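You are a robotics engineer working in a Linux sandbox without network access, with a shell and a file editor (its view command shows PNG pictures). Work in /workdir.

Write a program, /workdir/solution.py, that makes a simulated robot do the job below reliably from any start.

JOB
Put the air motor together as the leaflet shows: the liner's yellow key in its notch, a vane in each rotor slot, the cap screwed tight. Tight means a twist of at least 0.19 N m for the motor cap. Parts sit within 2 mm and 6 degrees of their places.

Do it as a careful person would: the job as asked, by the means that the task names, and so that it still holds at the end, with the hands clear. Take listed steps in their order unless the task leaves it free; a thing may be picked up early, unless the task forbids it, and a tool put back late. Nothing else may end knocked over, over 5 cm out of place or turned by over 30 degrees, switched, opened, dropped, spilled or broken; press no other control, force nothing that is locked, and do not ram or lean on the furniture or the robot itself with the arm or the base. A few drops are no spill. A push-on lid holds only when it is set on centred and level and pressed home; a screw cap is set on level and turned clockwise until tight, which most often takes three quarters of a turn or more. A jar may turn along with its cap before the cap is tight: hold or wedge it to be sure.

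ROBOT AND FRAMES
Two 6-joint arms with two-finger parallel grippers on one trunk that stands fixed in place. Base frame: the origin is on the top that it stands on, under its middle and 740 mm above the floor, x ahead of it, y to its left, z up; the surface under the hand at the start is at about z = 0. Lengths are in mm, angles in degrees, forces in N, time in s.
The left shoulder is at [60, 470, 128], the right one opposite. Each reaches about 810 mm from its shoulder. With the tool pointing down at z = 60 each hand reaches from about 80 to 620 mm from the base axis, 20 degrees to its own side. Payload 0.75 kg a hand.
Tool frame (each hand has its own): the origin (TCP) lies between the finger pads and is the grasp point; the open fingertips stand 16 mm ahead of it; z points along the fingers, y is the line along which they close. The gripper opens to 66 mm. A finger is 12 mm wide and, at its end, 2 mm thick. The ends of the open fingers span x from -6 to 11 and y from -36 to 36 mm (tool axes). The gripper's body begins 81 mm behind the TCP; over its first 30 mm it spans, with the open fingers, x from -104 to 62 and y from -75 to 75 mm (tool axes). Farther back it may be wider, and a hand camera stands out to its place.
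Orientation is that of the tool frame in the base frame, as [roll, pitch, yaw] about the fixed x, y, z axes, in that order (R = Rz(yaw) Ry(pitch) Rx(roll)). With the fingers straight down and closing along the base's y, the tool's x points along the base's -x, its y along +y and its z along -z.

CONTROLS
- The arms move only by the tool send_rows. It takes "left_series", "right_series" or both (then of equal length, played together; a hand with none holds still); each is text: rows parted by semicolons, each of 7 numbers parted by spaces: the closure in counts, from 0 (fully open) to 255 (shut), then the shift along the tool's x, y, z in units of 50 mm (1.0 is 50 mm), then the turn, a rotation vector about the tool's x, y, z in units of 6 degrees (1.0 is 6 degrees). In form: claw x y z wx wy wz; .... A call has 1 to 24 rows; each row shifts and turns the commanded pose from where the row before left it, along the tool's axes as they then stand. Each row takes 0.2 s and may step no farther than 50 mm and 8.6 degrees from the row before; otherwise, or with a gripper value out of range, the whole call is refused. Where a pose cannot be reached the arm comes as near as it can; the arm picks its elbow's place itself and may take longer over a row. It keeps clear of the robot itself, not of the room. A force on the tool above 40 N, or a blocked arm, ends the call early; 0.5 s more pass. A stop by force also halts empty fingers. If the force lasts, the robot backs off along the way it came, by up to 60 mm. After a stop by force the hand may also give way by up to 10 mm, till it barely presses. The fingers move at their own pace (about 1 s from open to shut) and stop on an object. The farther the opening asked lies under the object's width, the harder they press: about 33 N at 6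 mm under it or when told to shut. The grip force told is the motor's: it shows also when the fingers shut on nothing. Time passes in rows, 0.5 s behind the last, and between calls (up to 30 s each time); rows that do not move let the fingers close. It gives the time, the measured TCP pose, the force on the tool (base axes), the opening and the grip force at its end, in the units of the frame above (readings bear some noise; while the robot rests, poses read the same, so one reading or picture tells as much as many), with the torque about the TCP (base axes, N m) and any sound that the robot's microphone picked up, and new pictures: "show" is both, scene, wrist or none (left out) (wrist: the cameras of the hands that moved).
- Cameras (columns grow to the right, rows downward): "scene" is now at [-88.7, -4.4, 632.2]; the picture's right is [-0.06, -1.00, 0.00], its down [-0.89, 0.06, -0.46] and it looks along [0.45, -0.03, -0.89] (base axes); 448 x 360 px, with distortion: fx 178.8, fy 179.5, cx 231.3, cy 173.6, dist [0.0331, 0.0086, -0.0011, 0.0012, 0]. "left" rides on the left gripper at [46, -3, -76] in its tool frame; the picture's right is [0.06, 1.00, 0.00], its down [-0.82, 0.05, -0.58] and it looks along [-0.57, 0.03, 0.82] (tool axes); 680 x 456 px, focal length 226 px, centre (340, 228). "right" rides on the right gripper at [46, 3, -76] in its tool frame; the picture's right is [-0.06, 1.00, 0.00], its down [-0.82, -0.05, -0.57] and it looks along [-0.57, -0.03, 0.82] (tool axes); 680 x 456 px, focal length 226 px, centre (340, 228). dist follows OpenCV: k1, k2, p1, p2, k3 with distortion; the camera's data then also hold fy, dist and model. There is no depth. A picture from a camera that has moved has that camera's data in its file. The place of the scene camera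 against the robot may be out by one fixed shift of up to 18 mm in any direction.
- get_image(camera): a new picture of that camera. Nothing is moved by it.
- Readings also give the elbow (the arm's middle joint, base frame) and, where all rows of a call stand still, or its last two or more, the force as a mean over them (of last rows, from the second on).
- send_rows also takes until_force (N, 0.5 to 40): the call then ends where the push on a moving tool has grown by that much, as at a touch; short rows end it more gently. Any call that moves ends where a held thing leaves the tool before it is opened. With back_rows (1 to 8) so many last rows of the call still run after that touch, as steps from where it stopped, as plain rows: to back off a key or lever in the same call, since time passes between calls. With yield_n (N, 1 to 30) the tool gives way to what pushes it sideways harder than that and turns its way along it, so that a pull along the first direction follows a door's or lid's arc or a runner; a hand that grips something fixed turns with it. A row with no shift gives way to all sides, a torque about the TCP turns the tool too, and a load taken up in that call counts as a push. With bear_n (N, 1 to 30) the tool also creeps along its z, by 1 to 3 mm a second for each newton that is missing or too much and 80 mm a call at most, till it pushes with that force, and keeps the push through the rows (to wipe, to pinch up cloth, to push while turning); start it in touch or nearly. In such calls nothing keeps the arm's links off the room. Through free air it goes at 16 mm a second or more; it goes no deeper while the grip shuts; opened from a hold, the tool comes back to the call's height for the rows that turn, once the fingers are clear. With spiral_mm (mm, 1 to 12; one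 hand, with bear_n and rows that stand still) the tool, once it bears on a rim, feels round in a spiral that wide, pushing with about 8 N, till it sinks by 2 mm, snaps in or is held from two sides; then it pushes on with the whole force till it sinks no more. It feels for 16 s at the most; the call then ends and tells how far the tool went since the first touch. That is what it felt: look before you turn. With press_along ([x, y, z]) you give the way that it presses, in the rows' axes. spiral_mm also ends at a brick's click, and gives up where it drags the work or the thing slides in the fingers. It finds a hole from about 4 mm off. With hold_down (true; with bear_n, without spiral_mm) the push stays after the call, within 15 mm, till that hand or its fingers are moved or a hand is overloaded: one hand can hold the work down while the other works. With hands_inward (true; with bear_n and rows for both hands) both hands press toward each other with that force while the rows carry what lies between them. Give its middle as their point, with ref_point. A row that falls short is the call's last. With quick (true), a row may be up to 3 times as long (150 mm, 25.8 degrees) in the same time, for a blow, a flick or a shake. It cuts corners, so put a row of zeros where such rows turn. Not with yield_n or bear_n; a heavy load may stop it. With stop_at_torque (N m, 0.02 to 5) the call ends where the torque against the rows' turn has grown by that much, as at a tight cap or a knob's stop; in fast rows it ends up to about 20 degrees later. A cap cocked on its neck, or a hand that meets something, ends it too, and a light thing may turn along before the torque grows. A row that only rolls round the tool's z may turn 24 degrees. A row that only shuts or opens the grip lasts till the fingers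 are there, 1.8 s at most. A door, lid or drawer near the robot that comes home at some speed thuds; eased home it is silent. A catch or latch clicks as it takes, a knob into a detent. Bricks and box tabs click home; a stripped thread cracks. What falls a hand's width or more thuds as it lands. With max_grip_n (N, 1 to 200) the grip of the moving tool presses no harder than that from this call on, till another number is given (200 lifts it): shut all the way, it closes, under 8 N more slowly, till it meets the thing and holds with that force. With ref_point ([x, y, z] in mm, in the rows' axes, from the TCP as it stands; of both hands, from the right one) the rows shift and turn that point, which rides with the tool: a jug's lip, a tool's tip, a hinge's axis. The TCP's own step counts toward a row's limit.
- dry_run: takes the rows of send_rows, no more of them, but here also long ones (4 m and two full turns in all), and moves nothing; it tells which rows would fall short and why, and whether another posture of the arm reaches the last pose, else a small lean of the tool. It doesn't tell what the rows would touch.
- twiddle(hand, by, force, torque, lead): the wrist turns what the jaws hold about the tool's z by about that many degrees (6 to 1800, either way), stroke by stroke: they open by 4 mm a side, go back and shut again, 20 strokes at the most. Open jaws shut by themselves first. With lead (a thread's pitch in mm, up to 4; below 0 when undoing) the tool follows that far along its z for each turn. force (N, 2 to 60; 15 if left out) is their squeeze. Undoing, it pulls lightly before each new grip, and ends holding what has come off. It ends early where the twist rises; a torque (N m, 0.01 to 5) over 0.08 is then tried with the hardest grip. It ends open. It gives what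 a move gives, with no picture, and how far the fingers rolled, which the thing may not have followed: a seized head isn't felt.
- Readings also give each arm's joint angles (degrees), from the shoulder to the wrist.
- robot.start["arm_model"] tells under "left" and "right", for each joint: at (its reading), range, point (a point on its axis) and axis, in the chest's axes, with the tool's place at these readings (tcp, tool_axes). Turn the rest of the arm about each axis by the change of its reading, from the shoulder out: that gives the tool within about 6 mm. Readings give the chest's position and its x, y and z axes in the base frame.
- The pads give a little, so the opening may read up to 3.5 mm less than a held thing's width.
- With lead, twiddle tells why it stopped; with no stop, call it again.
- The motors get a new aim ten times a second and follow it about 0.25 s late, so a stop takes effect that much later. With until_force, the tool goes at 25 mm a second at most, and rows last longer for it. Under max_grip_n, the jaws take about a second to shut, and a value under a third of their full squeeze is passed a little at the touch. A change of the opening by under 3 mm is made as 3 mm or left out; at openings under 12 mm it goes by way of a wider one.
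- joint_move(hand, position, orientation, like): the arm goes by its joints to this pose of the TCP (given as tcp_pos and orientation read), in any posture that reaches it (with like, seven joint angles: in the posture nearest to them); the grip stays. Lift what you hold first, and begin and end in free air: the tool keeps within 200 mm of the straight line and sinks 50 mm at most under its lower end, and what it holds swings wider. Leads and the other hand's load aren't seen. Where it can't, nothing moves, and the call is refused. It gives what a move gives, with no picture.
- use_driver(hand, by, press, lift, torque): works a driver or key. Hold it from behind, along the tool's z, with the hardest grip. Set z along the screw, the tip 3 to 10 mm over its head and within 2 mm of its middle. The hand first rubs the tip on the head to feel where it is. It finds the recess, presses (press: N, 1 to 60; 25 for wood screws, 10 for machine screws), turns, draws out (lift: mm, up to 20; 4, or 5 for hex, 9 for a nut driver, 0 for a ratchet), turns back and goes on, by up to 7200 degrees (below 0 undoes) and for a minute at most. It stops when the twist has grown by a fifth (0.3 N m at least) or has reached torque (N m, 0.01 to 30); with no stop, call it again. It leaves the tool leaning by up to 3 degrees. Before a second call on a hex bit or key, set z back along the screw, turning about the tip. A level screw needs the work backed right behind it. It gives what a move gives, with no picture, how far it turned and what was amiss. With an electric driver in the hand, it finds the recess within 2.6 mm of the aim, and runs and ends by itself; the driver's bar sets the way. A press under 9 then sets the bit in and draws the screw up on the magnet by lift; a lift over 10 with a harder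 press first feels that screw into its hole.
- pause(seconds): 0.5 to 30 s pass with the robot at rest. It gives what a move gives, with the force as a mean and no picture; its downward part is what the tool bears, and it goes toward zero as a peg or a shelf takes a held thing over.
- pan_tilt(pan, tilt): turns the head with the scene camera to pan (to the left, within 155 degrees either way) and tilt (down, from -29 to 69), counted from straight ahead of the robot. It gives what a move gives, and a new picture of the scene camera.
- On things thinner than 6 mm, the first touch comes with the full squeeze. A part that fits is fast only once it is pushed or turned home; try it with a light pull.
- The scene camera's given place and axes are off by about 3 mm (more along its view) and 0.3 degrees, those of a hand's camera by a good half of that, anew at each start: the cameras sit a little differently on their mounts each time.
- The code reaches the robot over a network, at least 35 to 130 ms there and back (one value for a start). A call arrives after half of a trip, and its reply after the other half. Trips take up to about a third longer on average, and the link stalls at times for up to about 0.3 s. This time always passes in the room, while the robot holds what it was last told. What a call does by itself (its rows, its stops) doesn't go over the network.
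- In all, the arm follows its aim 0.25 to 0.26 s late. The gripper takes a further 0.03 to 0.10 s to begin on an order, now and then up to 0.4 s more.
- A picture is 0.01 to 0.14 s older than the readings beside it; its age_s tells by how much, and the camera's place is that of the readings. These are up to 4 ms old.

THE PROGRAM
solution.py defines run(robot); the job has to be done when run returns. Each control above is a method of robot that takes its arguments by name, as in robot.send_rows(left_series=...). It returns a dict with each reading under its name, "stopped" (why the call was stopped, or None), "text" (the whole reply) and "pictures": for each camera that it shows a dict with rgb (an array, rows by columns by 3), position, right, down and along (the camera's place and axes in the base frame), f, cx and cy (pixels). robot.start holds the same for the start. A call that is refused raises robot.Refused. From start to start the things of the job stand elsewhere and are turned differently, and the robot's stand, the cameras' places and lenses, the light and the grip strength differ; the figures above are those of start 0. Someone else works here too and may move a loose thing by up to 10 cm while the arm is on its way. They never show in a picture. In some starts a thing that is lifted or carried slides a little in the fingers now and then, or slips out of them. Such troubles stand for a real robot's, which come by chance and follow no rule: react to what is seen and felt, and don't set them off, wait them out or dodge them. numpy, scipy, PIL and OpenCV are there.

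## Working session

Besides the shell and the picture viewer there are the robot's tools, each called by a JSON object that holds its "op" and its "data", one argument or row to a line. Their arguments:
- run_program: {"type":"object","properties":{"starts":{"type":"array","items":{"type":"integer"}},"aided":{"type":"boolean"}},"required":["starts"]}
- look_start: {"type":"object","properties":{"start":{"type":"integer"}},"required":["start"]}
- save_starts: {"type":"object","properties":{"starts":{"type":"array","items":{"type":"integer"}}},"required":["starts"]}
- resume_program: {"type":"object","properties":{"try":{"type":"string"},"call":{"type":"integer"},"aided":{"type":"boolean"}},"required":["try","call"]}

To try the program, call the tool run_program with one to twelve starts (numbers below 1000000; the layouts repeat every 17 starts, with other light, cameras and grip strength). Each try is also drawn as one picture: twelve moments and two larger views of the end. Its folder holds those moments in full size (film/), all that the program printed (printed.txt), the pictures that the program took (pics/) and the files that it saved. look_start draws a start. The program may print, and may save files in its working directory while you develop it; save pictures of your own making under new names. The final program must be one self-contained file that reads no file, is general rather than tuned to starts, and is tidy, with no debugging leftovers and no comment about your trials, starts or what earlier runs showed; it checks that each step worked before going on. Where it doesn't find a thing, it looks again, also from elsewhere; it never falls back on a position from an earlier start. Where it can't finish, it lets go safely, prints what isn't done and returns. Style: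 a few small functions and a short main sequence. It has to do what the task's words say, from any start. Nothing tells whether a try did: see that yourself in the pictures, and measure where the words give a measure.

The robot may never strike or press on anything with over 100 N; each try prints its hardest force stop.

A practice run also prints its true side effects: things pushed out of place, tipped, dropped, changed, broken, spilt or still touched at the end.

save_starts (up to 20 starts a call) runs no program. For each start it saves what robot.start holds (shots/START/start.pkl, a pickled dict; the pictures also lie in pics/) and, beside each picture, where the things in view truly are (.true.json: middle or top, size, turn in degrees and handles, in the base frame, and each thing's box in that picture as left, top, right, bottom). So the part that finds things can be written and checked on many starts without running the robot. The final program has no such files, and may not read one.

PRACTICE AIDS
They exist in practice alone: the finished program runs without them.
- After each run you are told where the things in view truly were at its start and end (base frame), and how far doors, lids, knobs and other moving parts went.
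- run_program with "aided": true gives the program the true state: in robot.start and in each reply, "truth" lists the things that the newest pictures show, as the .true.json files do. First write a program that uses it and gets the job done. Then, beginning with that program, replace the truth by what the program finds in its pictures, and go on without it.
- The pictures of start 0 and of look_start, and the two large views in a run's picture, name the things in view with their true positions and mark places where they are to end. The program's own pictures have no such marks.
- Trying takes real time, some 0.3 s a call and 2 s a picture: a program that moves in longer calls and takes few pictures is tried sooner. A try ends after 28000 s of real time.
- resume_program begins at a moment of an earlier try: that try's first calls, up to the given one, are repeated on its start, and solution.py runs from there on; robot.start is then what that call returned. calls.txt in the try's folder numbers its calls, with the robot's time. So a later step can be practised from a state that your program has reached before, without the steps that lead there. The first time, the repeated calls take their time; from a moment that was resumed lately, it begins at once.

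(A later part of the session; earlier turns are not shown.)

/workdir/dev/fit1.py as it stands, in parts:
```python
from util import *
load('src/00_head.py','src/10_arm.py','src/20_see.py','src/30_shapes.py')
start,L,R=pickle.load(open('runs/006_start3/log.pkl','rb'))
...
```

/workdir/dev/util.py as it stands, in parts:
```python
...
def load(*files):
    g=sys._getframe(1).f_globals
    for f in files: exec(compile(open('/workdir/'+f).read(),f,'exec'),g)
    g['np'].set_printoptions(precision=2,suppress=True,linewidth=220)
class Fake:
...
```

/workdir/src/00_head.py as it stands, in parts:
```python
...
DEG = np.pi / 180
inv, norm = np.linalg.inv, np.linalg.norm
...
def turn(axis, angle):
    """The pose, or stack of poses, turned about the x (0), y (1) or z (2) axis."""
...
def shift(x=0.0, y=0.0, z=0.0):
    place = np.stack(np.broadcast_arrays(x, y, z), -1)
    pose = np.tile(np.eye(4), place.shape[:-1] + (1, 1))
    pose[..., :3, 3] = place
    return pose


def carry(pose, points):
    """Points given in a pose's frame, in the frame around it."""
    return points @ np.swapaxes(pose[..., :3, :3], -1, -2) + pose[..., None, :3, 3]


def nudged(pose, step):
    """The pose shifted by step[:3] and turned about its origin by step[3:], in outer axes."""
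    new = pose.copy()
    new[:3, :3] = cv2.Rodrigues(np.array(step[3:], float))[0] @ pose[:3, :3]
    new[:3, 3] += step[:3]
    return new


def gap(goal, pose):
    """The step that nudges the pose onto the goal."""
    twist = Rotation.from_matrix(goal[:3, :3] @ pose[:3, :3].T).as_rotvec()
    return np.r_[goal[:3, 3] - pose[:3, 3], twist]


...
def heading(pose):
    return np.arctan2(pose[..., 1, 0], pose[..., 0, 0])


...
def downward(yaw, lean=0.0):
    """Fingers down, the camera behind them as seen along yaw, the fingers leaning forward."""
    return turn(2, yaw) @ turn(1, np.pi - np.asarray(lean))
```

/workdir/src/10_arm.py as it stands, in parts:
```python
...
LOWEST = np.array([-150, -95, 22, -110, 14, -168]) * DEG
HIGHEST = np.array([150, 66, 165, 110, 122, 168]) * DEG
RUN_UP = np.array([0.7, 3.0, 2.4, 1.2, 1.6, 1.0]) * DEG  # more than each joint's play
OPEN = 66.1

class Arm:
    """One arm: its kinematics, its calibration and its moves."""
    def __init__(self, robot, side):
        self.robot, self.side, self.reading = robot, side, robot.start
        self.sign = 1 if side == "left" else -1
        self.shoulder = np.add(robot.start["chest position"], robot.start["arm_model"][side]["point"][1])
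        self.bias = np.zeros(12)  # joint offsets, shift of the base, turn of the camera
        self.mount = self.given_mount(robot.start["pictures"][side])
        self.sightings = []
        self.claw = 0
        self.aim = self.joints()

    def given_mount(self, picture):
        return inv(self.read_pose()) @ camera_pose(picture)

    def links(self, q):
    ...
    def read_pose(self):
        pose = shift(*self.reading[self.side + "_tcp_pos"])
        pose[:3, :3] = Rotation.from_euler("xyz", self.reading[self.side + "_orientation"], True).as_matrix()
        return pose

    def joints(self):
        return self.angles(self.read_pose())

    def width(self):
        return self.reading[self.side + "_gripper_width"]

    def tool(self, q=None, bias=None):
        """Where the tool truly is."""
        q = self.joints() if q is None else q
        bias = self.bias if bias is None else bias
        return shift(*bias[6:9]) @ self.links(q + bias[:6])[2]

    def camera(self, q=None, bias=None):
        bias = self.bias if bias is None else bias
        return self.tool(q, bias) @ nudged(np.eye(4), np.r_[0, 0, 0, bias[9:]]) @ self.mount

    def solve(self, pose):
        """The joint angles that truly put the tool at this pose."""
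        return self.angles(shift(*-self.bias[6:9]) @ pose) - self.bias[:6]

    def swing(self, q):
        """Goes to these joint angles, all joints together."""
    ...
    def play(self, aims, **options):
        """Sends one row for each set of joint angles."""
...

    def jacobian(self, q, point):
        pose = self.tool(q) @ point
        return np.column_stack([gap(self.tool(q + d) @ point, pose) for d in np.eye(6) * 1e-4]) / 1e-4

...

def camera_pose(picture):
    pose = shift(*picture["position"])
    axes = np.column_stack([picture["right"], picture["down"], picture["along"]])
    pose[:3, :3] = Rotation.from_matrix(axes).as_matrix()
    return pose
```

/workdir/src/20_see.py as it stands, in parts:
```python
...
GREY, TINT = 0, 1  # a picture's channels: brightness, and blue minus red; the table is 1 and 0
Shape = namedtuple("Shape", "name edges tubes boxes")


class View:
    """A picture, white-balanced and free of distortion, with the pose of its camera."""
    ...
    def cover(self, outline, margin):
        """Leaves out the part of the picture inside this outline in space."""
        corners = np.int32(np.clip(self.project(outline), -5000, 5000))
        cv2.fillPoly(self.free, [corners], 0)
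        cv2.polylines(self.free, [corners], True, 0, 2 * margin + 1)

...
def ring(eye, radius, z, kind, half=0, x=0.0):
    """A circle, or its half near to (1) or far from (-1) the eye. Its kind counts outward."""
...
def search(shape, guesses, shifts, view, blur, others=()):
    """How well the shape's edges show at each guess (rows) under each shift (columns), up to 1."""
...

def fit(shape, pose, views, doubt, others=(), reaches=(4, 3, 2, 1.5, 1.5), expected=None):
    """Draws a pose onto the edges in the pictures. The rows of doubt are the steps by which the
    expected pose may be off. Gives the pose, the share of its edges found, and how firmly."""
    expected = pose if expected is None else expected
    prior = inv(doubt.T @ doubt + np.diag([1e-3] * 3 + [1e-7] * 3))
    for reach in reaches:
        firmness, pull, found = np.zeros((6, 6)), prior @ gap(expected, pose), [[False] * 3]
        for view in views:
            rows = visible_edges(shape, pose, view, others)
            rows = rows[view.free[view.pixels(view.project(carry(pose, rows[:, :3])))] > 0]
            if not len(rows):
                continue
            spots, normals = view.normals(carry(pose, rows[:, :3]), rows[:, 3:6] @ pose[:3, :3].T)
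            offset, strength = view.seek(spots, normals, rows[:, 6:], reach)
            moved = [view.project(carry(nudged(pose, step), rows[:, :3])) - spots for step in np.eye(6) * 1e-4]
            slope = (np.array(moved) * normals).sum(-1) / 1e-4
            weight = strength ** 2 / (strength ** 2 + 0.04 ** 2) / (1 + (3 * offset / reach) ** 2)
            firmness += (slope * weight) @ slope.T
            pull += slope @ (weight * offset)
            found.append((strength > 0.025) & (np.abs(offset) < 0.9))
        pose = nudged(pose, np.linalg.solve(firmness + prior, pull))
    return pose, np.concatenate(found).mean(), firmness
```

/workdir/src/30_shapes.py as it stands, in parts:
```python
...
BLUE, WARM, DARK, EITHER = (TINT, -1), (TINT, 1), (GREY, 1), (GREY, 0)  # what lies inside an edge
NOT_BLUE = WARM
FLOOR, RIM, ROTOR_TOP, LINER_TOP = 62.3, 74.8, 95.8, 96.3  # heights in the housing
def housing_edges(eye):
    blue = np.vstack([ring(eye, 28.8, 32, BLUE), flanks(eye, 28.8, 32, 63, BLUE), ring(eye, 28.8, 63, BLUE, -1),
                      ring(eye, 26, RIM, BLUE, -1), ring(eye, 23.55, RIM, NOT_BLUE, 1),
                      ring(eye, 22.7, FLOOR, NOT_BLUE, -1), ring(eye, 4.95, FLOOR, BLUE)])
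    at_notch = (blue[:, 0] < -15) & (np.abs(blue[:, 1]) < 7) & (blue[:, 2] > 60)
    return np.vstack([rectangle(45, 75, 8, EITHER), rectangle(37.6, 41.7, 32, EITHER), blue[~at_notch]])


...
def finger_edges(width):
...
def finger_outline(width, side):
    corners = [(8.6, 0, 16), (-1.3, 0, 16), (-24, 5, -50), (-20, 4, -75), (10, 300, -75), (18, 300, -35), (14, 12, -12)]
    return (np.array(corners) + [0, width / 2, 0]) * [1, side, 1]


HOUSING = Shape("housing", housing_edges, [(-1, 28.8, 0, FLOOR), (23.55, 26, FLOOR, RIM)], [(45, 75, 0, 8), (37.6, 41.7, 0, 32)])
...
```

View /workdir/view/a.png

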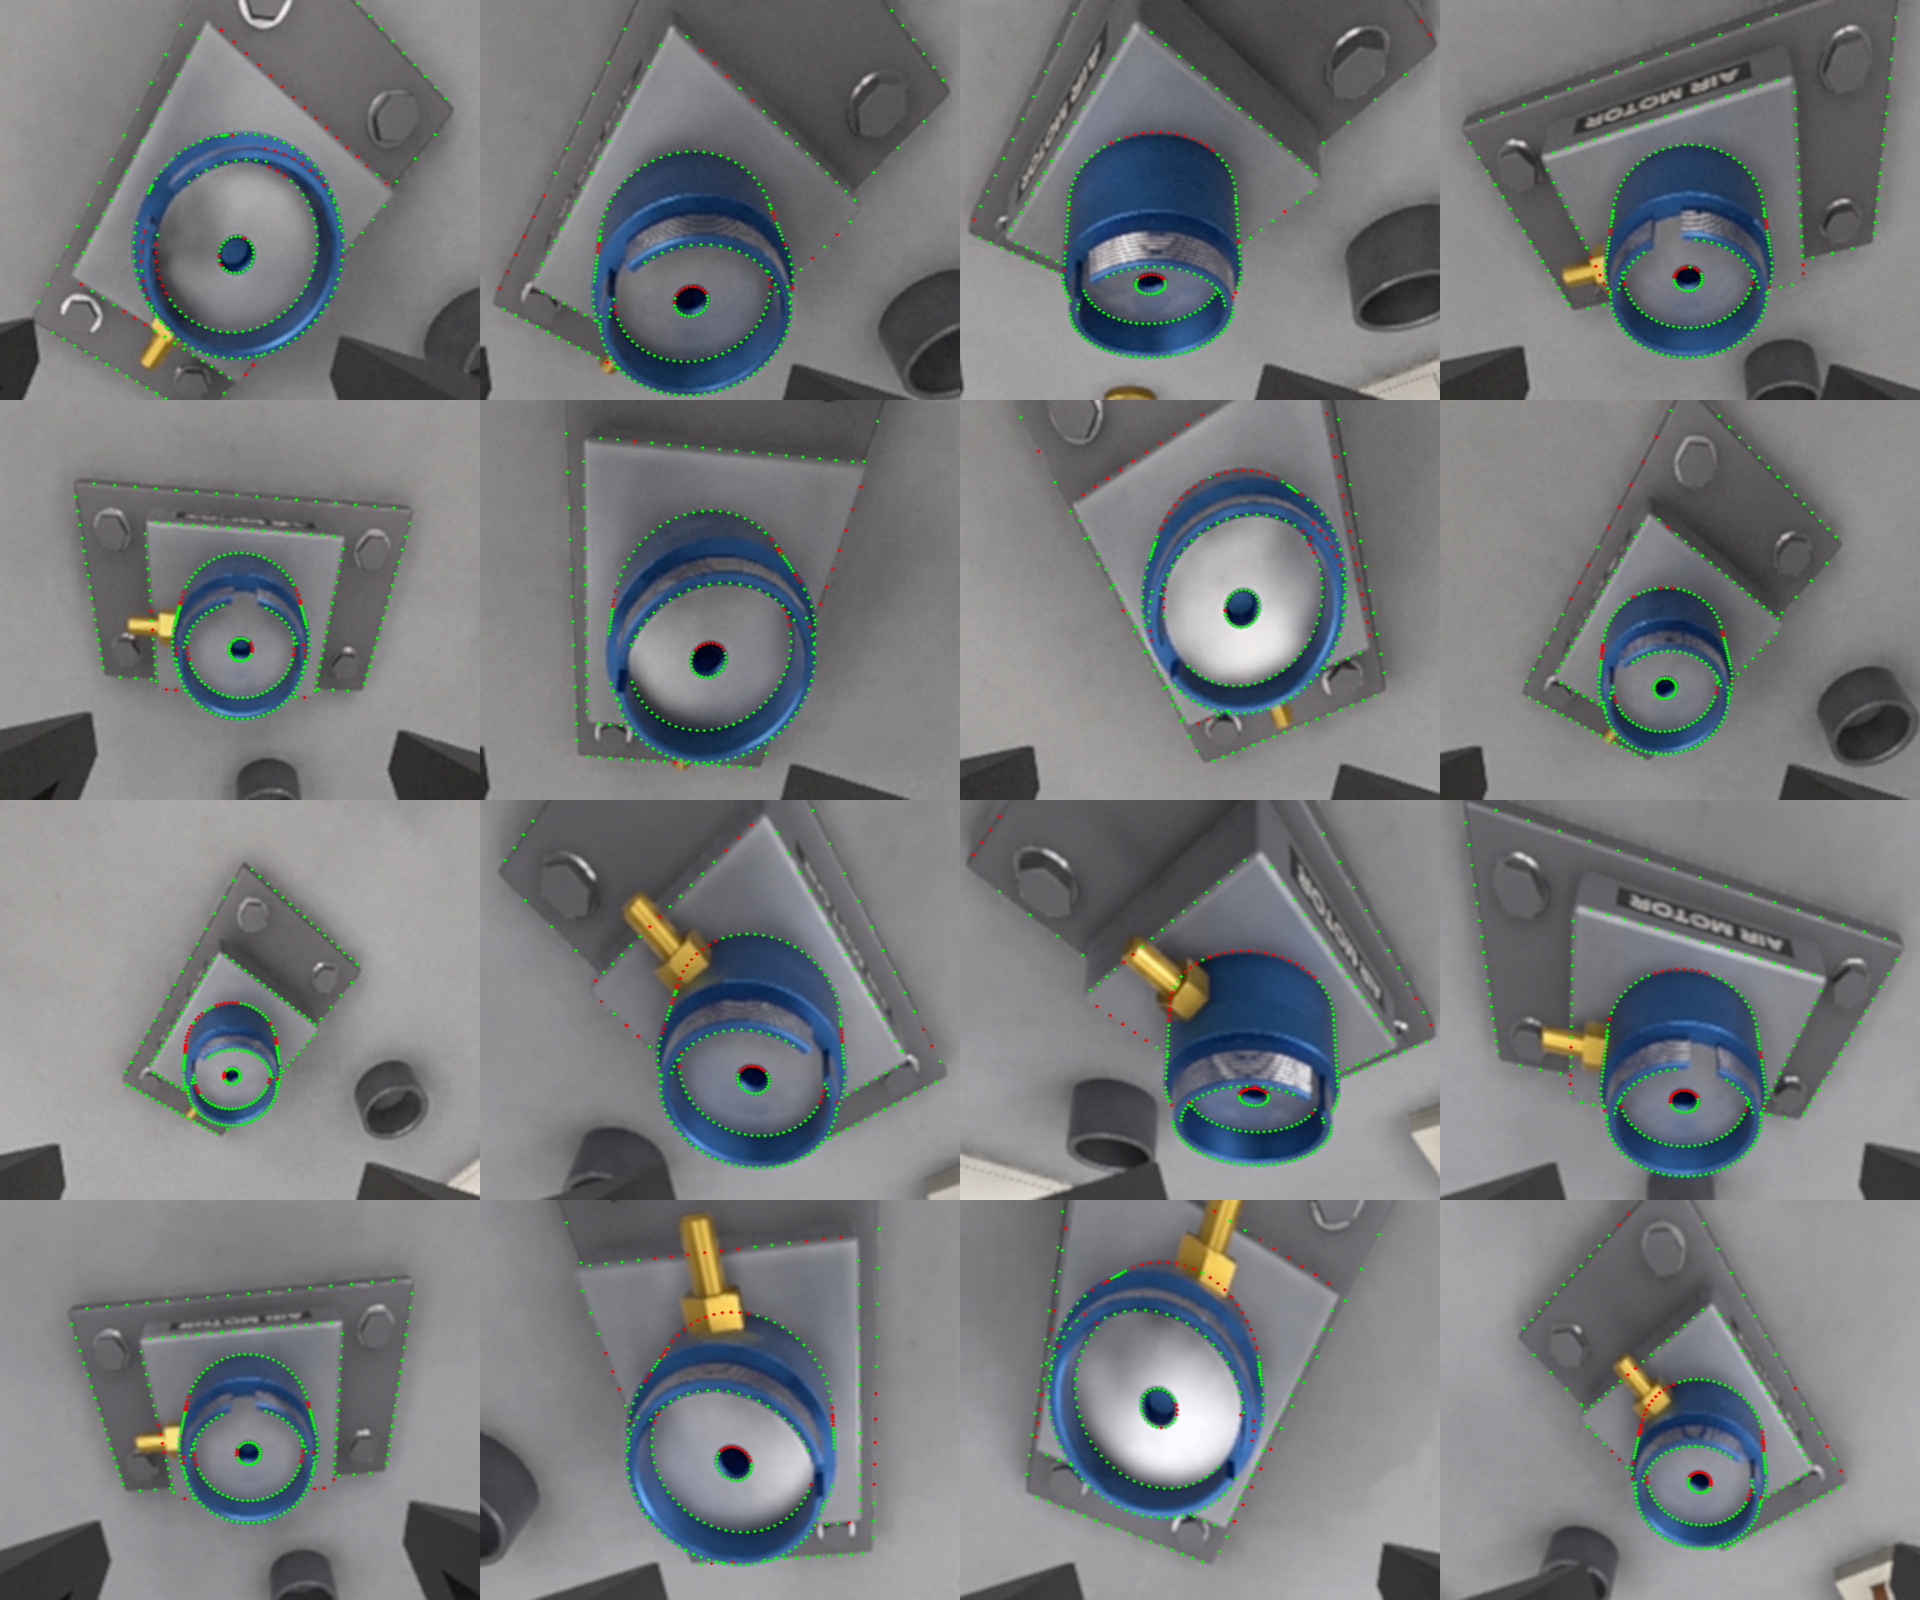

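```bash
cd /workdir; python3 - <<'EOF'
import re
s=open('src/10_arm.py').read()
a=s.index('    def jacobian(');b=s.index('def camera_pose')
s=s[:a]+'''    def look(self):
        """A picture from the hand, with the fingers left out."""
        self.play([self.aim], show="wrist")
        view = View(self.reading["pictures"][self.side], self.camera(), self.white)
        for side in (1, -1):
            view.cover(carry(self.tool(), finger_outline(self.width(), side)), 3)
        return view


'''+s[b:]
s=s.replace('''RUN_UP = np.array([0.7, 3.0, 2.4, 1.2, 1.6, 1.0]) * DEG  # more than each joint's play
''','')
s=s.replace('''        self.mount = self.given_mount(robot.start["pictures"][side])
''','''        self.white = np.median(robot.start["pictures"][side]["rgb"][:150], (0, 1))
        self.mount = self.find_mount(robot.start["pictures"][side])
''')
s=s.replace('''    def given_mount(self, picture):
        return inv(self.read_pose()) @ camera_pose(picture)
''','''    def find_mount(self, picture):
        """The camera's pose on the tool, corrected by where it sees the fingertips."""
        given = inv(self.read_pose()) @ camera_pose(picture)
        fingers = Shape("fingers", lambda eye: finger_edges(self.width()), [], [])
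        seen = fit(fingers, np.eye(4), [View(picture, given, self.white)], doubt(2, 2), reaches=(8, 8, 6, 4, 3, 2, 2))
        return inv(seen.pose) @ given
''')
open('src/10_arm.py','w').write(s)
s=open('src/20_see.py').read()
s=s.replace('''Shape = namedtuple("Shape", "name edges tubes boxes")
''','''Shape = namedtuple("Shape", "name edges tubes boxes")
Fit = namedtuple("Fit", "pose share firmness")
''')
s=s.replace("return pose, np.concatenate(found).mean(), firmness","return Fit(pose, np.concatenate(found).mean(), firmness)")
s=s.replace('''def fit(shape, pose, views, doubt,''','''def doubt(across, height=0.0, tip=0.0, yaw=0.0):
    """Steps by which a pose may be off, in mm and degrees."""
    return np.diag([across, across, height, tip * DEG, tip * DEG, yaw * DEG])


def grid(reach, step, heights=(0,)):
    line = np.arange(-round(reach / step), round(reach / step) + 1) * step
    return np.stack(np.meshgrid(line, line, heights), -1).reshape(-1, 3)


def best_match(shape, guesses, shifts, view, blur, others=()):
    scores = search(shape, guesses, shifts, view, blur, others)
    guess, step = np.unravel_index(scores.argmax(), scores.shape)
    return scores.max(), shift(*shifts[step]) @ guesses[guess]


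def fit(shape, pose, views, doubt,''')
open('src/20_see.py','w').write(s)
s=open('src/30_shapes.py').read()
s=s.replace("ring(eye, 22.7, FLOOR, NOT_BLUE, -1), ring(eye, 4.95, FLOOR, BLUE)])","ring(eye, 22.7, FLOOR, NOT_BLUE, -1), ring(eye, 4.95, FLOOR, DARK)])")
open('src/30_shapes.py','w').write(s)
EOF
cat > dev/t2.py <<'EOF'
import pickle,time
np.set_printoptions(precision=2,suppress=True,linewidth=200)
U=np.array([1,1,1,57.3,57.3,57.3])
def reachable(A,q): return np.all((q>LOWEST)&(q<HIGHEST),-1)
def calibrate(arms,housing):
    def errors(x):
        H=nudged(housing,[x[0],x[1],0,0,0,x[2]]);out=[x[:3]/[30,30,.1]]
        for A,b in zip(arms,x[3:].reshape(2,12)):
            out.append(b/np.r_[[2*DEG]*6,[1.5]*3,[.3*DEG]*3])
            out+=[W@gap(A.camera(q,b)@seen,H) for q,seen,W in A.sightings]
        return np.concatenate(out)
    x=least_squares(errors,np.r_[0,0,0,arms[0].bias,arms[1].bias],x_scale='jac').x
    arms[0].bias,arms[1].bias=x[3:].reshape(2,12)
    return nudged(housing,[x[0],x[1],0,0,0,x[2]])
def run(robot):
    arms=[Arm(robot,s) for s in ('left','right')];log=[]
    park=lambda A:A.swing(A.solve(shift(300,420*A.sign,270)@downward(0)))
    for A in arms: park(A)
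    p=robot.get_image(camera='scene')['pictures']['scene'];log.append(('scene',p))
    v=View(p,camera_pose(p),np.median(p['rgb'][100:200,140:300],(0,1)))
    t=time.time()
    sc,H=best_match(HOUSING,[shift(x,y)@turn(2,a*DEG) for x in (150,250,350,450) for y in (-200,-100,0,100,200) for a in (-15,0,15)],grid(51,3),v,.8)
    print('scene',sc,H[:3,3],heading(H)/DEG,time.time()-t)
    for A in arms:
        print(A.side,A.mount[:3,3])
        az=np.arctan2(*(H[:2,3]-A.shoulder[:2])[::-1])
        for k,(yaw,lean,d) in enumerate(((0,20,130),(50,25,90),(-50,25,90),(0,45,90),(0,0,70),(80,10,70),(-80,10,70))):
            for more in range(0,50,5):
                q=A.solve(shift(*H[:2,3],60)@downward(az,more*DEG)@inv(downward(0))@downward(yaw*DEG,lean*DEG)@shift(z=-d))
                if reachable(A,q): break
            else: print('skip',k);continue
            A.swing(q);v=A.look();log.append((A.side,'housing',A.reading))
            sc,P=best_match(HOUSING,[H@turn(2,a*DEG) for a in ((-10,-5,0,5,10) if k==0 else (0,))],grid(45 if k==0 else 20,2.5,(-20,-10,0,10,20)),v,2.)
            f=fit(HOUSING,P,[v],doubt(10,10,4,6),reaches=(8,8,6,4,3,2,1.5,1.5))
            print(k,more,round(sc,2),round(f.share,2),gap(f.pose,H)*U)
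            W=np.linalg.cholesky(inv(inv(f.firmness)+doubt(.2,.2,.1,.1)**2)).T
            A.sightings.append((A.joints(),inv(v.pose)@f.pose,W));H=calibrate(arms,H)
        for q,seen,W in A.sightings: print('  res',gap(A.camera(q)@seen,H)*U)
        print('bias',A.bias[:6]/DEG,A.bias[6:9],A.bias[9:]/DEG,'H',H[:3,3],heading(H)/DEG)
        for x in (400,270,140):
            q=A.solve(shift(x,230*A.sign,290)@downward(0))
            if not reachable(A,q): print('survey',x,q/DEG);continue
            A.swing(q);A.look();log.append((A.side,'survey',A.reading))
        park(A)
    pickle.dump((robot.start,log,H,[(A.bias,A.mount) for A in arms]),open('log.pkl','wb'))
EOF
cat src/*.py dev/t2.py > solution.py
cat > dev/q.py <<'EOF'
from util import *
load('src/00_head.py','src/10_arm.py','src/20_see.py','src/30_shapes.py')
A=Arm(Fake(pickle.load(open('shots/0/start.pkl','rb'))),'left')
for p in ((300,420,270),(400,230,290),(270,230,290),(140,230,290)): print(A.solve(shift(*p)@downward(0))/DEG)
EOF
python3 dev/q.py
```

```text
[-11.75 -21.04 103.3    0.    97.74 -11.75]
[-35.21  13.54  60.18   0.   106.28 -35.21]
[-48.8   -6.67  85.74   0.   100.94 -48.8 ]
[-71.56 -18.99  97.7    0.   101.29 -71.56]
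```

{"op": "run_program", "data": {
  "starts": [0,5,6,7,12,16]
}}

```text
start 0: the program ran to its end; ended at 66 s after 41 calls; force stops 0; side effects: none; picture: runs/014_start0/film.png
truly, at the start (base frame, mm): slotted rotor middle [211.0, 37.0, 27.0], turned -149.0 degrees; rotor vane middle [266.0, 253.0, 21.0], turned -17.0 degrees; rotor vane middle [256.0, 219.0, 21.0], turned -17.0 degrees; rotor vane middle [246.0, 184.0, 21.0], turned -17.0 degrees; rotor vane middle [235.0, 150.0, 21.0], turned -17.0 degrees; cylinder liner middle [414.0, -102.0, 17.0], turned 23.0 degrees; brass end plate middle [405.0, -232.0, 5.0], turned 168.0 degrees; motor cap middle [252.0, -175.0, 22.0], turned 152.0 degrees; vane block middle [261.0, 234.0, 8.0], turned -107.0 degrees; leaflet middle [602.0, -15.0, 133.0], turned -88.0 degrees
truly, at the end (base frame, mm): slotted rotor middle [211.0, 37.0, 27.0], turned -149.0 degrees; rotor vane middle [266.0, 253.0, 21.0], turned -17.0 degrees; rotor vane middle [256.0, 219.0, 21.0], turned -17.0 degrees; rotor vane middle [235.0, 150.0, 21.0], turned -17.0 degrees; cylinder liner middle [414.0, -102.0, 17.0], turned 23.0 degrees; brass end plate middle [405.0, -232.0, 5.0], turned 168.0 degrees; motor cap middle [252.0, -175.0, 22.0], turned 152.0 degrees; vane block middle [261.0, 234.0, 8.0], turned -107.0 degrees; notebook middle [675.0, 430.0, 7.0], turned -84.0 degrees
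scene 0.5916397139391696 [341. -52.   0.] 0.0 4.003278017044067
left [ 44.32  -2.24 -74.64]
0 0 0.76 0.88 [ 17.53 -10.14  -1.52   0.32  -5.82  -1.05]
1 0 0.84 0.95 [ 0.23 -2.15  2.64 -0.62 -1.35 -0.39]
2 0 0.84 0.86 [ 0.18 -1.08  0.69 -0.1   0.52  0.13]
skip 3
4 10 0.85 0.89 [ 0.11  1.08  1.08  0.06 -0.32 -0.11]
5 5 0.83 0.9 [ 0.54 -0.81  0.18 -0.22 -0.66 -0.03]
6 5 0.86 0.74 [-0.2   0.13  0.05 -0.27  0.5  -0.06]
  res [-0.11 -0.18 -0.44  0.03  0.13 -0.  ]
  res [ 0.23 -0.   -0.03  0.14 -0.52 -0.02]
  res [-0.12 -0.49 -0.23 -0.    0.37 -0.07]
  res [ 0.15  0.83  0.79  0.13 -0.31 -0.14]
  res [ 0.18 -0.38  0.1  -0.11 -0.59 -0.  ]
  res [-0.13  0.04  0.07 -0.24  0.42 -0.04]
bias [-0.12 -0.33 -0.61 -5.39  3.35  0.69] [ 0.    0.   -0.31] [0.16 0.27 0.02] H [318.35 -63.85   0.  ] -1.898195158817098
right [ 47.45   0.47 -76.17]
0 0 0.75 0.86 [16.98 16.52  2.3   2.64  3.02  0.14]
1 0 0.81 0.87 [-2.31  2.83  1.42  0.98  0.96  0.3 ]
2 0 0.83 0.94 [-0.89  1.18  1.82  0.22  0.17  0.47]
skip 3
4 0 0.82 0.82 [-0.9  -0.78  0.12  0.44  0.57  0.01]
5 0 0.84 0.77 [-0.84  0.69 -0.15  0.84  1.1   0.38]
6 0 0.87 0.88 [-0.62  0.78  1.13  0.34  0.1   0.1 ]
  res [ 0.52 -0.21 -0.56 -0.2  -0.06 -0.09]
  res [-0.23  0.54 -0.85  0.4   0.35 -0.09]
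  res [-0.23  0.21  0.78 -0.22  0.07  0.09]
  res [-0.25 -0.48  0.31  0.18  0.3  -0.12]
  res [-0.63  0.41 -0.29  0.67  1.01  0.26]
  res [-0.44  0.41  0.79  0.19  0.05  0.08]
bias [ 1.5   0.64 -0.14 -4.13 -0.3  -0.35] [-0.12  0.54  0.49] [-0.04  0.48 -0.01] H [343.78 -51.42   0.  ] 1.0000486122175274

start 5: the program ran to its end; ended at 63 s after 41 calls; force stops 0; side effects: none; picture: runs/014_start5/film.png
truly, at the start (base frame, mm): slotted rotor middle [279.0, 244.0, 27.0], turned -103.0 degrees; cylinder liner middle [196.0, -361.0, 17.0], turned -84.0 degrees; brass end plate middle [179.0, -71.0, 5.0], turned -18.0 degrees; motor cap middle [30.0, 103.0, 22.0], turned 80.0 degrees; torch middle [565.0, -420.0, 22.0], turned -105.0 degrees; vane block middle [189.0, 235.0, 8.0], turned -76.0 degrees; notebook middle [525.0, 530.0, 7.0], turned -84.0 degrees; masking tape middle [565.0, -820.0, 13.0], turned -90.0 degrees
truly, at the end (base frame, mm): slotted rotor middle [279.0, 244.0, 27.0], turned -103.0 degrees; rotor vane middle [185.0, 254.0, 21.0], turned 14.0 degrees; rotor vane middle [193.0, 219.0, 21.0], turned 14.0 degrees; rotor vane middle [202.0, 184.0, 21.0], turned 14.0 degrees; rotor vane middle [211.0, 149.0, 21.0], turned 14.0 degrees; cylinder liner middle [196.0, -361.0, 17.0], turned -84.0 degrees; brass end plate middle [179.0, -71.0, 5.0], turned -18.0 degrees; motor cap middle [30.0, 103.0, 22.0], turned 80.0 degrees; vane block middle [189.0, 235.0, 8.0], turned -76.0 degrees; torch middle [565.0, -420.0, 22.0], turned -105.0 degrees; notebook middle [525.0, 530.0, 7.0], turned -84.0 degrees
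scene 0.7457926317743695 [186.  52.   0.] 0.0 4.884786605834961
left [ 45.67  -2.72 -76.85]
0 0 0.81 0.89 [-5.59  8.97 -0.97 -0.66  5.42  4.89]
1 0 0.86 0.92 [ 1.91 -0.04  1.04  0.17 -0.23  0.1 ]
2 0 0.88 0.87 [-1.98 -2.28  0.18 -0.39  1.48 -0.44]
skip 3
4 0 0.82 0.83 [-0.54  0.05  0.89 -0.61  0.75  0.04]
5 0 0.84 0.85 [-0.31 -0.43  0.71 -0.19 -0.02 -0.03]
6 0 0.87 0.71 [-0.34 -0.31  0.44 -0.26  0.99 -0.61]
  res [ 0.76  0.64  0.27  0.03 -0.38  0.2 ]
  res [-0.4  -0.25  0.38  0.12 -0.17  0.  ]
  res [-0.79 -0.46 -0.8  -0.18  0.8   0.01]
  res [-0.11  0.4   0.2  -0.24  0.24  0.09]
  res [-0.24 -0.2   0.5  -0.07 -0.12  0.1 ]
  res [-0.27 -0.24  0.41 -0.22  0.86 -0.48]
bias [-0.26  0.97 -0.35  4.94 -1.97  2.42] [ 0.   -0.    1.62] [-0.1   0.33  0.05] H [210.52  56.75   0.  ] 1.022752718287634
right [ 48.15   3.83 -78.42]
0 0 0.74 0.85 [-14.82   0.63   2.35   1.82   1.3   -8.03]
1 0 0.76 0.85 [-6.11 -2.67 -3.44 -2.02  1.11  1.02]
2 0 0.78 0.84 [-1.83  0.14  1.38  0.25  0.2   0.3 ]
skip 3
4 0 0.76 0.79 [-0.57 -0.59  0.03  0.24  0.44 -0.36]
5 0 0.82 0.74 [-0.59  0.17  0.25  0.3   0.84  0.04]
6 0 0.83 0.87 [-0.54  0.41  0.61  0.21 -0.08  0.02]
  res [ 0.33 -0.09  0.15  0.33  0.22 -0.06]
  res [-0.47  0.49 -1.07 -0.08  0.4   0.33]
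  res [-0.34 -0.04  0.61 -0.06  0.07  0.13]
  res [-0.13 -0.26  0.24  0.05  0.16 -0.3 ]
  res [-0.43  0.1   0.12  0.22  0.75  0.02]
  res [-0.36  0.25  0.45  0.14 -0.11  0.02]
bias [-0.8   0.16 -0.    0.97  0.54 -7.39] [0.1  0.99 0.96] [ 0.01  0.5  -0.17] H [197.17  50.96   0.  ] -0.7063627385653368

start 6: the program ran to its end; ended at 66 s after 41 calls; force stops 0; side effects: none; picture: runs/014_start6/film.png
truly, at the start (base frame, mm): slotted rotor middle [199.0, 95.0, 27.0], turned 108.0 degrees; rotor vane middle [293.0, 258.0, 21.0], turned 34.0 degrees; rotor vane middle [313.0, 228.0, 21.0], turned 34.0 degrees; rotor vane middle [333.0, 198.0, 21.0], turned 34.0 degrees; rotor vane middle [353.0, 168.0, 21.0], turned 34.0 degrees; cylinder liner middle [276.0, 63.0, 17.0], turned 50.0 degrees; brass end plate middle [173.0, -191.0, 5.0], turned 0.0 degrees; motor cap middle [185.0, -286.0, 22.0], turned 93.0 degrees; vane block middle [304.0, 241.0, 8.0], turned -56.0 degrees; leaflet middle [503.0, -124.0, 133.0], turned -93.0 degrees; notebook middle [625.0, 430.0, 7.0], turned -84.0 degrees
truly, at the end (base frame, mm): slotted rotor middle [199.0, 95.0, 27.0], turned 108.0 degrees; rotor vane middle [293.0, 258.0, 21.0], turned 34.0 degrees; rotor vane middle [313.0, 228.0, 21.0], turned 34.0 degrees; rotor vane middle [333.0, 198.0, 21.0], turned 34.0 degrees; rotor vane middle [353.0, 168.0, 21.0], turned 34.0 degrees; cylinder liner middle [276.0, 63.0, 17.0], turned 50.0 degrees; brass end plate middle [173.0, -191.0, 5.0], turned 0.0 degrees; motor cap middle [185.0, -286.0, 22.0], turned 93.0 degrees; vane block middle [304.0, 241.0, 8.0], turned -56.0 degrees; leaflet middle [503.0, -124.0, 133.0], turned -93.0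 degrees; notebook middle [625.0, 430.0, 7.0], turned -84.0 degrees; torch middle [665.0, -520.0, 22.0], turned -105.0 degrees
scene 0.7425373468909816 [286. -45.   0.] 0.0 5.252185344696045
left [ 45.81  -3.12 -73.44]
0 0 0.86 0.95 [  3.65 -12.58   1.33  -1.83   0.46  -1.31]
1 0 0.84 0.92 [ 1.53  2.67 -0.14  1.06 -0.05  0.57]
2 0 0.83 0.8 [ 0.97 -0.32  0.53 -0.23  0.09  1.04]
skip 3
4 5 0.86 0.76 [-0.33  0.78  0.48 -0.06  0.06  0.17]
5 0 0.84 0.86 [ 0.   -0.69  0.46 -0.3  -0.32  0.06]
6 0 0.85 0.68 [-0.22  0.51  0.23  0.    0.68 -0.76]
  res [ 0.2  -0.21 -0.4   0.01 -0.07 -0.42]
  res [ 0.09  0.2   0.17  0.18 -0.33  0.01]
  res [ 0.01 -0.22 -0.26 -0.02  0.19  0.51]
  res [-0.02  0.38  0.35 -0.02 -0.13  0.21]
  res [-0.12 -0.35  0.35 -0.13 -0.36  0.15]
  res [-0.12  0.19  0.24 -0.05  0.54 -0.61]
bias [-0.07  0.22 -0.52  1.87  1.49 -1.94] [ 0.   -0.   -0.01] [ 0.03  0.32 -0.04] H [296.4  -46.43   0.  ] 0.7707035121668113
right [ 44.88   2.58 -76.91]
0 0 0.77 0.87 [-0.44 -1.81 -2.88  0.45 -0.62 -1.1 ]
1 0 0.79 0.81 [-0.69  1.9   2.61  0.3   0.68 -0.9 ]
2 0 0.88 0.93 [ 1.09 -0.46  0.55 -0.45 -1.13 -0.43]
skip 3
4 0 0.82 0.76 [ 0.81 -0.73 -0.02 -0.14 -1.04 -0.44]
5 0 0.84 0.73 [ 0.18 -0.51 -0.02 -0.2   0.48  0.11]
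6 0 0.86 0.85 [ 0.31  0.69  0.24  0.11 -0.85  0.1 ]
  res [-0.37  0.12 -0.54  0.03 -0.18  0.46]
  res [ 0.38 -0.07  0.79 -0.07  0.08 -0.62]
  res [ 0.29 -0.31  0.11 -0.15 -0.6   0.02]
  res [ 0.66 -0.43  0.3  -0.07 -0.85 -0.39]
  res [ 0.07 -0.19  0.1  -0.07  0.41  0.05]
  res [ 0.25  0.46  0.19  0.04 -0.78  0.07]
bias [ 0.3  -0.05 -0.5  -0.    0.68 -0.65] [ 0.   -0.06  0.04] [-0.42  0.45 -0.01] H [292.17 -48.29   0.  ] 0.2801293205312797

start 7: the program ran to its end; ended at 66 s after 43 calls; force stops 0; side effects: none; picture: runs/014_start7/film.png
truly, at the start (base frame, mm): slotted rotor middle [404.0, 225.0, 27.0], turned 55.0 degrees; rotor vane middle [233.0, 177.0, 21.0], turned 9.0 degrees; rotor vane middle [239.0, 142.0, 21.0], turned 9.0 degrees; rotor vane middle [245.0, 106.0, 21.0], turned 9.0 degrees; rotor vane middle [250.0, 70.0, 21.0], turned 9.0 degrees; cylinder liner middle [384.0, -173.0, 17.0], turned 119.0 degrees; brass end plate middle [306.0, -349.0, 5.0], turned 13.0 degrees; motor cap middle [264.0, -50.0, 22.0], turned -98.0 degrees; vane block middle [237.0, 157.0, 8.0], turned -81.0 degrees; leaflet middle [623.0, -127.0, 133.0], turned -73.0 degrees
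truly, at the end (base frame, mm): slotted rotor middle [404.0, 225.0, 27.0], turned 55.0 degrees; rotor vane middle [233.0, 177.0, 21.0], turned 9.0 degrees; rotor vane middle [239.0, 142.0, 21.0], turned 9.0 degrees; cylinder liner middle [384.0, -173.0, 17.0], turned 119.0 degrees; brass end plate middle [306.0, -349.0, 5.0], turned 13.0 degrees; motor cap middle [264.0, -50.0, 22.0], turned -98.0 degrees; vane block middle [237.0, 157.0, 8.0], turned -81.0 degrees
scene 0.6613748087674871 [341. -55.   0.] 0.0 5.363175868988037
left [ 45.58  -3.77 -75.67]
0 0 0.83 0.9 [ 3.23 11.24 -1.92  0.72  0.36 -0.21]
1 0 0.8 0.93 [ 1.02  1.41 -0.27  0.41  0.44 -0.21]
2 0 0.88 0.85 [-1.57 -0.29 -0.12 -0.37  0.77 -0.12]
3 0 0.68 0.83 [ 1.46 -2.51  0.65  0.34  0.3  -0.38]
4 10 0.84 0.85 [ 0.35  0.24  0.37 -0.13 -0.38  0.07]
5 5 0.84 0.86 [ 0.06 -1.23  0.56 -0.59 -0.22 -0.25]
6 5 0.84 0.74 [-1.21 -0.45 -0.05 -0.47  1.16 -0.35]
  res [ 0.57  0.6  -0.34  0.18 -0.53  0.44]
  res [ 0.   -0.04 -0.01  0.16  0.18 -0.17]
  res [-0.4  -0.23 -0.2  -0.35  0.28  0.49]
  res [ 0.14 -0.07  0.17  0.41  0.07 -0.1 ]
  res [ 0.37  0.53  0.19  0.02 -0.4   0.16]
  res [-0.09 -0.73  0.45 -0.42 -0.22 -0.12]
  res [-0.75 -0.27  0.02 -0.4   0.95 -0.27]
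bias [-0.02 -0.04  0.35  0.59 -1.64 -0.23] [0.   0.   0.83] [-0.02  0.43 -0.01] H [350.   -48.78   0.  ] -0.4608958280838891
right [ 46.71   2.22 -76.57]
0 0 0.74 0.86 [  2.47 -11.33  -4.09  -2.7   -1.93   2.96]
1 0 0.78 0.87 [-1.83  1.    1.21  0.16  0.83 -0.15]
2 0 0.87 0.93 [-0.48  0.09  0.67 -0.17 -0.06  0.06]
skip 3
4 0 0.8 0.79 [-0.73 -0.96 -0.35  0.15 -0.06  0.35]
5 0 0.85 0.75 [-0.4   0.29 -0.1   0.28  0.78  0.26]
6 0 0.86 0.88 [-0.19  1.09  0.72  0.37 -0.38  0.01]
  res [ 0.46 -0.04 -0.59 -0.03 -0.22 -0.07]
  res [ 0.05  0.06 -0.01  0.07  0.21 -0.5 ]
  res [ 0.01 -0.1   0.4  -0.16 -0.01  0.03]
  res [-0.04 -0.45  0.16  0.07 -0.2   0.2 ]
  res [-0.45  0.18 -0.2   0.26  0.76  0.2 ]
  res [-0.13  0.62  0.49  0.18 -0.39  0.01]
bias [-1.07  0.14 -0.29  2.52 -1.41  1.16] [0.02 0.6  0.25] [-0.07  0.35  0.03] H [352.48 -47.99   0.  ] -0.039468944983846024

start 12: the program ran to its end; ended at 62 s after 41 calls; force stops 0; side effects: none; picture: runs/014_start12/film.png
truly, at the start (base frame, mm): slotted rotor middle [336.0, 315.0, 27.0], turned 17.0 degrees; rotor vane middle [184.0, 310.0, 21.0], turned -5.0 degrees; cylinder liner middle [116.0, 36.0, 17.0], turned -154.0 degrees; brass end plate middle [115.0, -242.0, 5.0], turned 148.0 degrees; motor cap middle [337.0, -267.0, 22.0], turned -109.0 degrees; torch middle [615.0, -470.0, 22.0], turned -105.0 degrees; vane block middle [182.0, 291.0, 8.0], turned -95.0 degrees; notebook middle [575.0, 480.0, 7.0], turned -84.0 degrees
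truly, at the end (base frame, mm): slotted rotor middle [336.0, 315.0, 27.0], turned 17.0 degrees; rotor vane middle [184.0, 310.0, 21.0], turned -5.0 degrees; rotor vane middle [181.0, 275.0, 21.0], turned -5.0 degrees; rotor vane middle [177.0, 239.0, 21.0], turned -5.0 degrees; rotor vane middle [174.0, 203.0, 21.0], turned -5.0 degrees; cylinder liner middle [116.0, 36.0, 17.0], turned -154.0 degrees; brass end plate middle [115.0, -242.0, 5.0], turned 148.0 degrees; motor cap middle [337.0, -267.0, 22.0], turned -109.0 degrees; vane block middle [182.0, 291.0, 8.0], turned -95.0 degrees; notebook middle [575.0, 480.0, 7.0], turned -84.0 degrees; torch middle [615.0, -470.0, 22.0], turned -105.0 degrees; leaflet middle [438.0, 18.0, 133.0], turned -97.0 degrees
scene 0.7080197364388197 [238.  -3.   0.] 0.0 3.6194612979888916
left [ 47.76  -5.02 -77.62]
0 0 0.8 0.92 [-12.61 -22.64  11.31  -5.52   1.93  -2.74]
1 0 0.78 0.95 [ 3.75  4.49 -1.05  2.38  0.16  0.65]
2 0 0.85 0.85 [ 0.79 -0.69  0.47 -0.95  0.31 -0.25]
skip 3
4 0 0.81 0.82 [-0.21  1.03  1.34 -0.16  0.2   0.06]
5 0 0.84 0.9 [-0.31 -0.42  0.75 -0.26 -0.05  0.  ]
6 0 0.86 0.73 [-0.01  0.06  0.75 -0.46  0.76 -0.78]
  res [ 0.39 -0.42 -0.84 -0.13 -0.13  0.12]
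  res [-0.05 -0.22  0.04  0.31 -0.19  0.04]
  res [-0.45 -0.57 -0.77 -0.36  0.47  0.02]
  res [ 0.    0.66  0.58 -0.04  0.02  0.15]
  res [-0.26 -0.21  0.44 -0.08 -0.15  0.13]
  res [-0.02  0.    0.62 -0.39  0.66 -0.64]
bias [-0.25  0.57  0.51  5.31  2.99 -4.76] [ 0.   -0.    3.07] [ 0.04  0.48 -0.11] H [244.3    7.05   0.  ] 0.6994348019438116
right [ 48.21   1.97 -78.83]
0 0 0.81 0.87 [  3.94 -10.33  -1.87  -0.33  -0.51  -0.19]
1 0 0.83 0.87 [-2.24  0.14 -1.21 -0.34  0.91  0.55]
2 0 0.84 0.93 [-0.93  0.55  1.33  0.12 -0.15 -0.1 ]
skip 3
4 0 0.79 0.8 [-0.15 -0.97  0.25  0.27  0.23 -0.41]
5 0 0.84 0.73 [-0.2   0.43  0.44  0.43  0.73 -0.04]
6 0 0.86 0.9 [-0.39  0.6   0.73  0.19 -0.37 -0.02]
  res [ 0.14 -0.13 -0.18  0.09 -0.    0.21]
  res [-0.42  0.52 -0.71  0.07  0.5   0.33]
  res [-0.19  0.05  0.45 -0.15 -0.12  0.08]
  res [ 0.15 -0.62  0.28  0.1   0.03 -0.31]
  res [-0.22  0.17  0.22  0.33  0.75 -0.03]
  res [-0.24  0.35  0.54  0.1  -0.38 -0.01]
bias [ 0.24  0.42 -0.44  0.81 -0.49 -0.4 ] [0.   1.55 1.62] [ 0.04  0.31 -0.01] H [243.5    5.04   0.  ] 0.7751632606229871

start 16: the program ran to its end; ended at 67 s after 43 calls; force stops 0; side effects: none; picture: runs/014_start16/film.png
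truly, at the start (base frame, mm): slotted rotor middle [385.0, -35.0, 17.0], turned -88.0 degrees; rotor vane middle [336.0, 177.0, 21.0], turned -24.0 degrees; rotor vane middle [321.0, 144.0, 21.0], turned -24.0 degrees; rotor vane middle [307.0, 111.0, 21.0], turned -24.0 degrees; rotor vane middle [292.0, 78.0, 21.0], turned -24.0 degrees; cylinder liner middle [282.0, -226.0, 17.0], turned -107.0 degrees; brass end plate middle [169.0, -65.0, 5.0], turned -60.0 degrees; motor cap middle [298.0, -349.0, 22.0], turned 172.0 degrees; vane block middle [328.0, 159.0, 8.0], turned -114.0 degrees; leaflet middle [559.0, -133.0, 133.0], turned -106.0 degrees; notebook middle [625.0, 380.0, 7.0], turned -84.0 degrees
truly, at the end (base frame, mm): slotted rotor middle [385.0, -35.0, 17.0], turned -88.0 degrees; cylinder liner middle [282.0, -226.0, 17.0], turned -107.0 degrees; brass end plate middle [169.0, -65.0, 5.0], turned -60.0 degrees; motor cap middle [298.0, -349.0, 22.0], turned 172.0 degrees; vane block middle [328.0, 159.0, 8.0], turned -114.0 degrees; notebook middle [625.0, 380.0, 7.0], turned -84.0 degrees; leaflet middle [559.0, -133.0, 133.0], turned -106.0 degrees
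scene 0.6983167946008151 [295. -97.   0.] 0.0 5.0218541622161865
left [ 44.43  -2.56 -74.94]
0 0 0.81 0.94 [  0.13 -25.38   9.39  -4.06  -1.93   1.48]
1 0 0.77 0.89 [ 1.21 -0.86  3.53 -0.29 -0.71  0.16]
2 0 0.86 0.79 [-1.43 -1.33 -0.06 -0.28  1.03 -0.33]
3 0 0.68 0.82 [ 2.45 -1.24  1.88  0.22 -0.1   0.  ]
4 10 0.83 0.79 [ 0.8  -0.68  1.01 -0.23 -0.69  0.82]
5 10 0.83 0.81 [-0.16 -1.06  0.75 -0.47 -0.26 -0.07]
6 10 0.82 0.68 [-0.41 -0.74 -0.04 -0.4   0.41 -0.22]
  res [-0.03  0.25 -1.31 -0.04 -0.13 -0.12]
  res [-0.14  0.12  0.27  0.18 -0.15 -0.04]
  res [-1.07 -0.25 -1.25 -0.02  0.67 -0.12]
  res [ 0.63  0.31  0.72  0.3   0.1  -0.21]
  res [ 0.53  0.    0.38 -0.14 -0.55  0.73]
  res [-0.01 -0.54  0.5  -0.28 -0.34  0.  ]
  res [-0.27 -0.44 -0.06 -0.28  0.37 -0.17]
bias [ 0.48  0.53  0.04 -0.68  3.28  2.18] [-0.    0.    2.87] [0.04 0.58 0.05] H [ 286.   -100.52    0.  ] -0.12172724036873349
right [ 48.39   1.23 -77.05]
0 0 0.78 0.93 [ 12.37 -15.16  -5.94  -2.37   0.33   0.31]
1 0 0.82 0.81 [-3.8   2.77  1.74  0.28  1.18  0.11]
2 0 0.9 0.94 [-0.   -0.09  0.37 -0.15 -0.08 -0.1 ]
skip 3
4 0 0.85 0.76 [-0.7  -0.08  0.07  0.42  0.35  0.26]
5 0 0.86 0.73 [-0.77  0.04 -0.25  0.19  0.93  0.22]
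6 0 0.88 0.85 [ 0.06  0.87  0.66  0.38 -0.46  0.09]
  res [ 0.46 -0.36 -0.21 -0.11 -0.23  0.01]
  res [ 0.09  0.19 -0.27 -0.01  0.06 -0.34]
  res [-0.07 -0.05  0.37 -0.14 -0.05 -0.11]
  res [-0.25 -0.19  0.26  0.15  0.07  0.17]
  res [-0.58  0.13 -0.21  0.2   0.79  0.15]
  res [ 0.02  0.48  0.45  0.2  -0.45  0.06]
bias [ 0.7   0.28 -0.34  0.89 -2.85 -0.44] [-0.06 -0.59  0.46] [-0.02  0.71 -0.01] H [298.63 -94.78   0.  ] 1.0777518046109789
```

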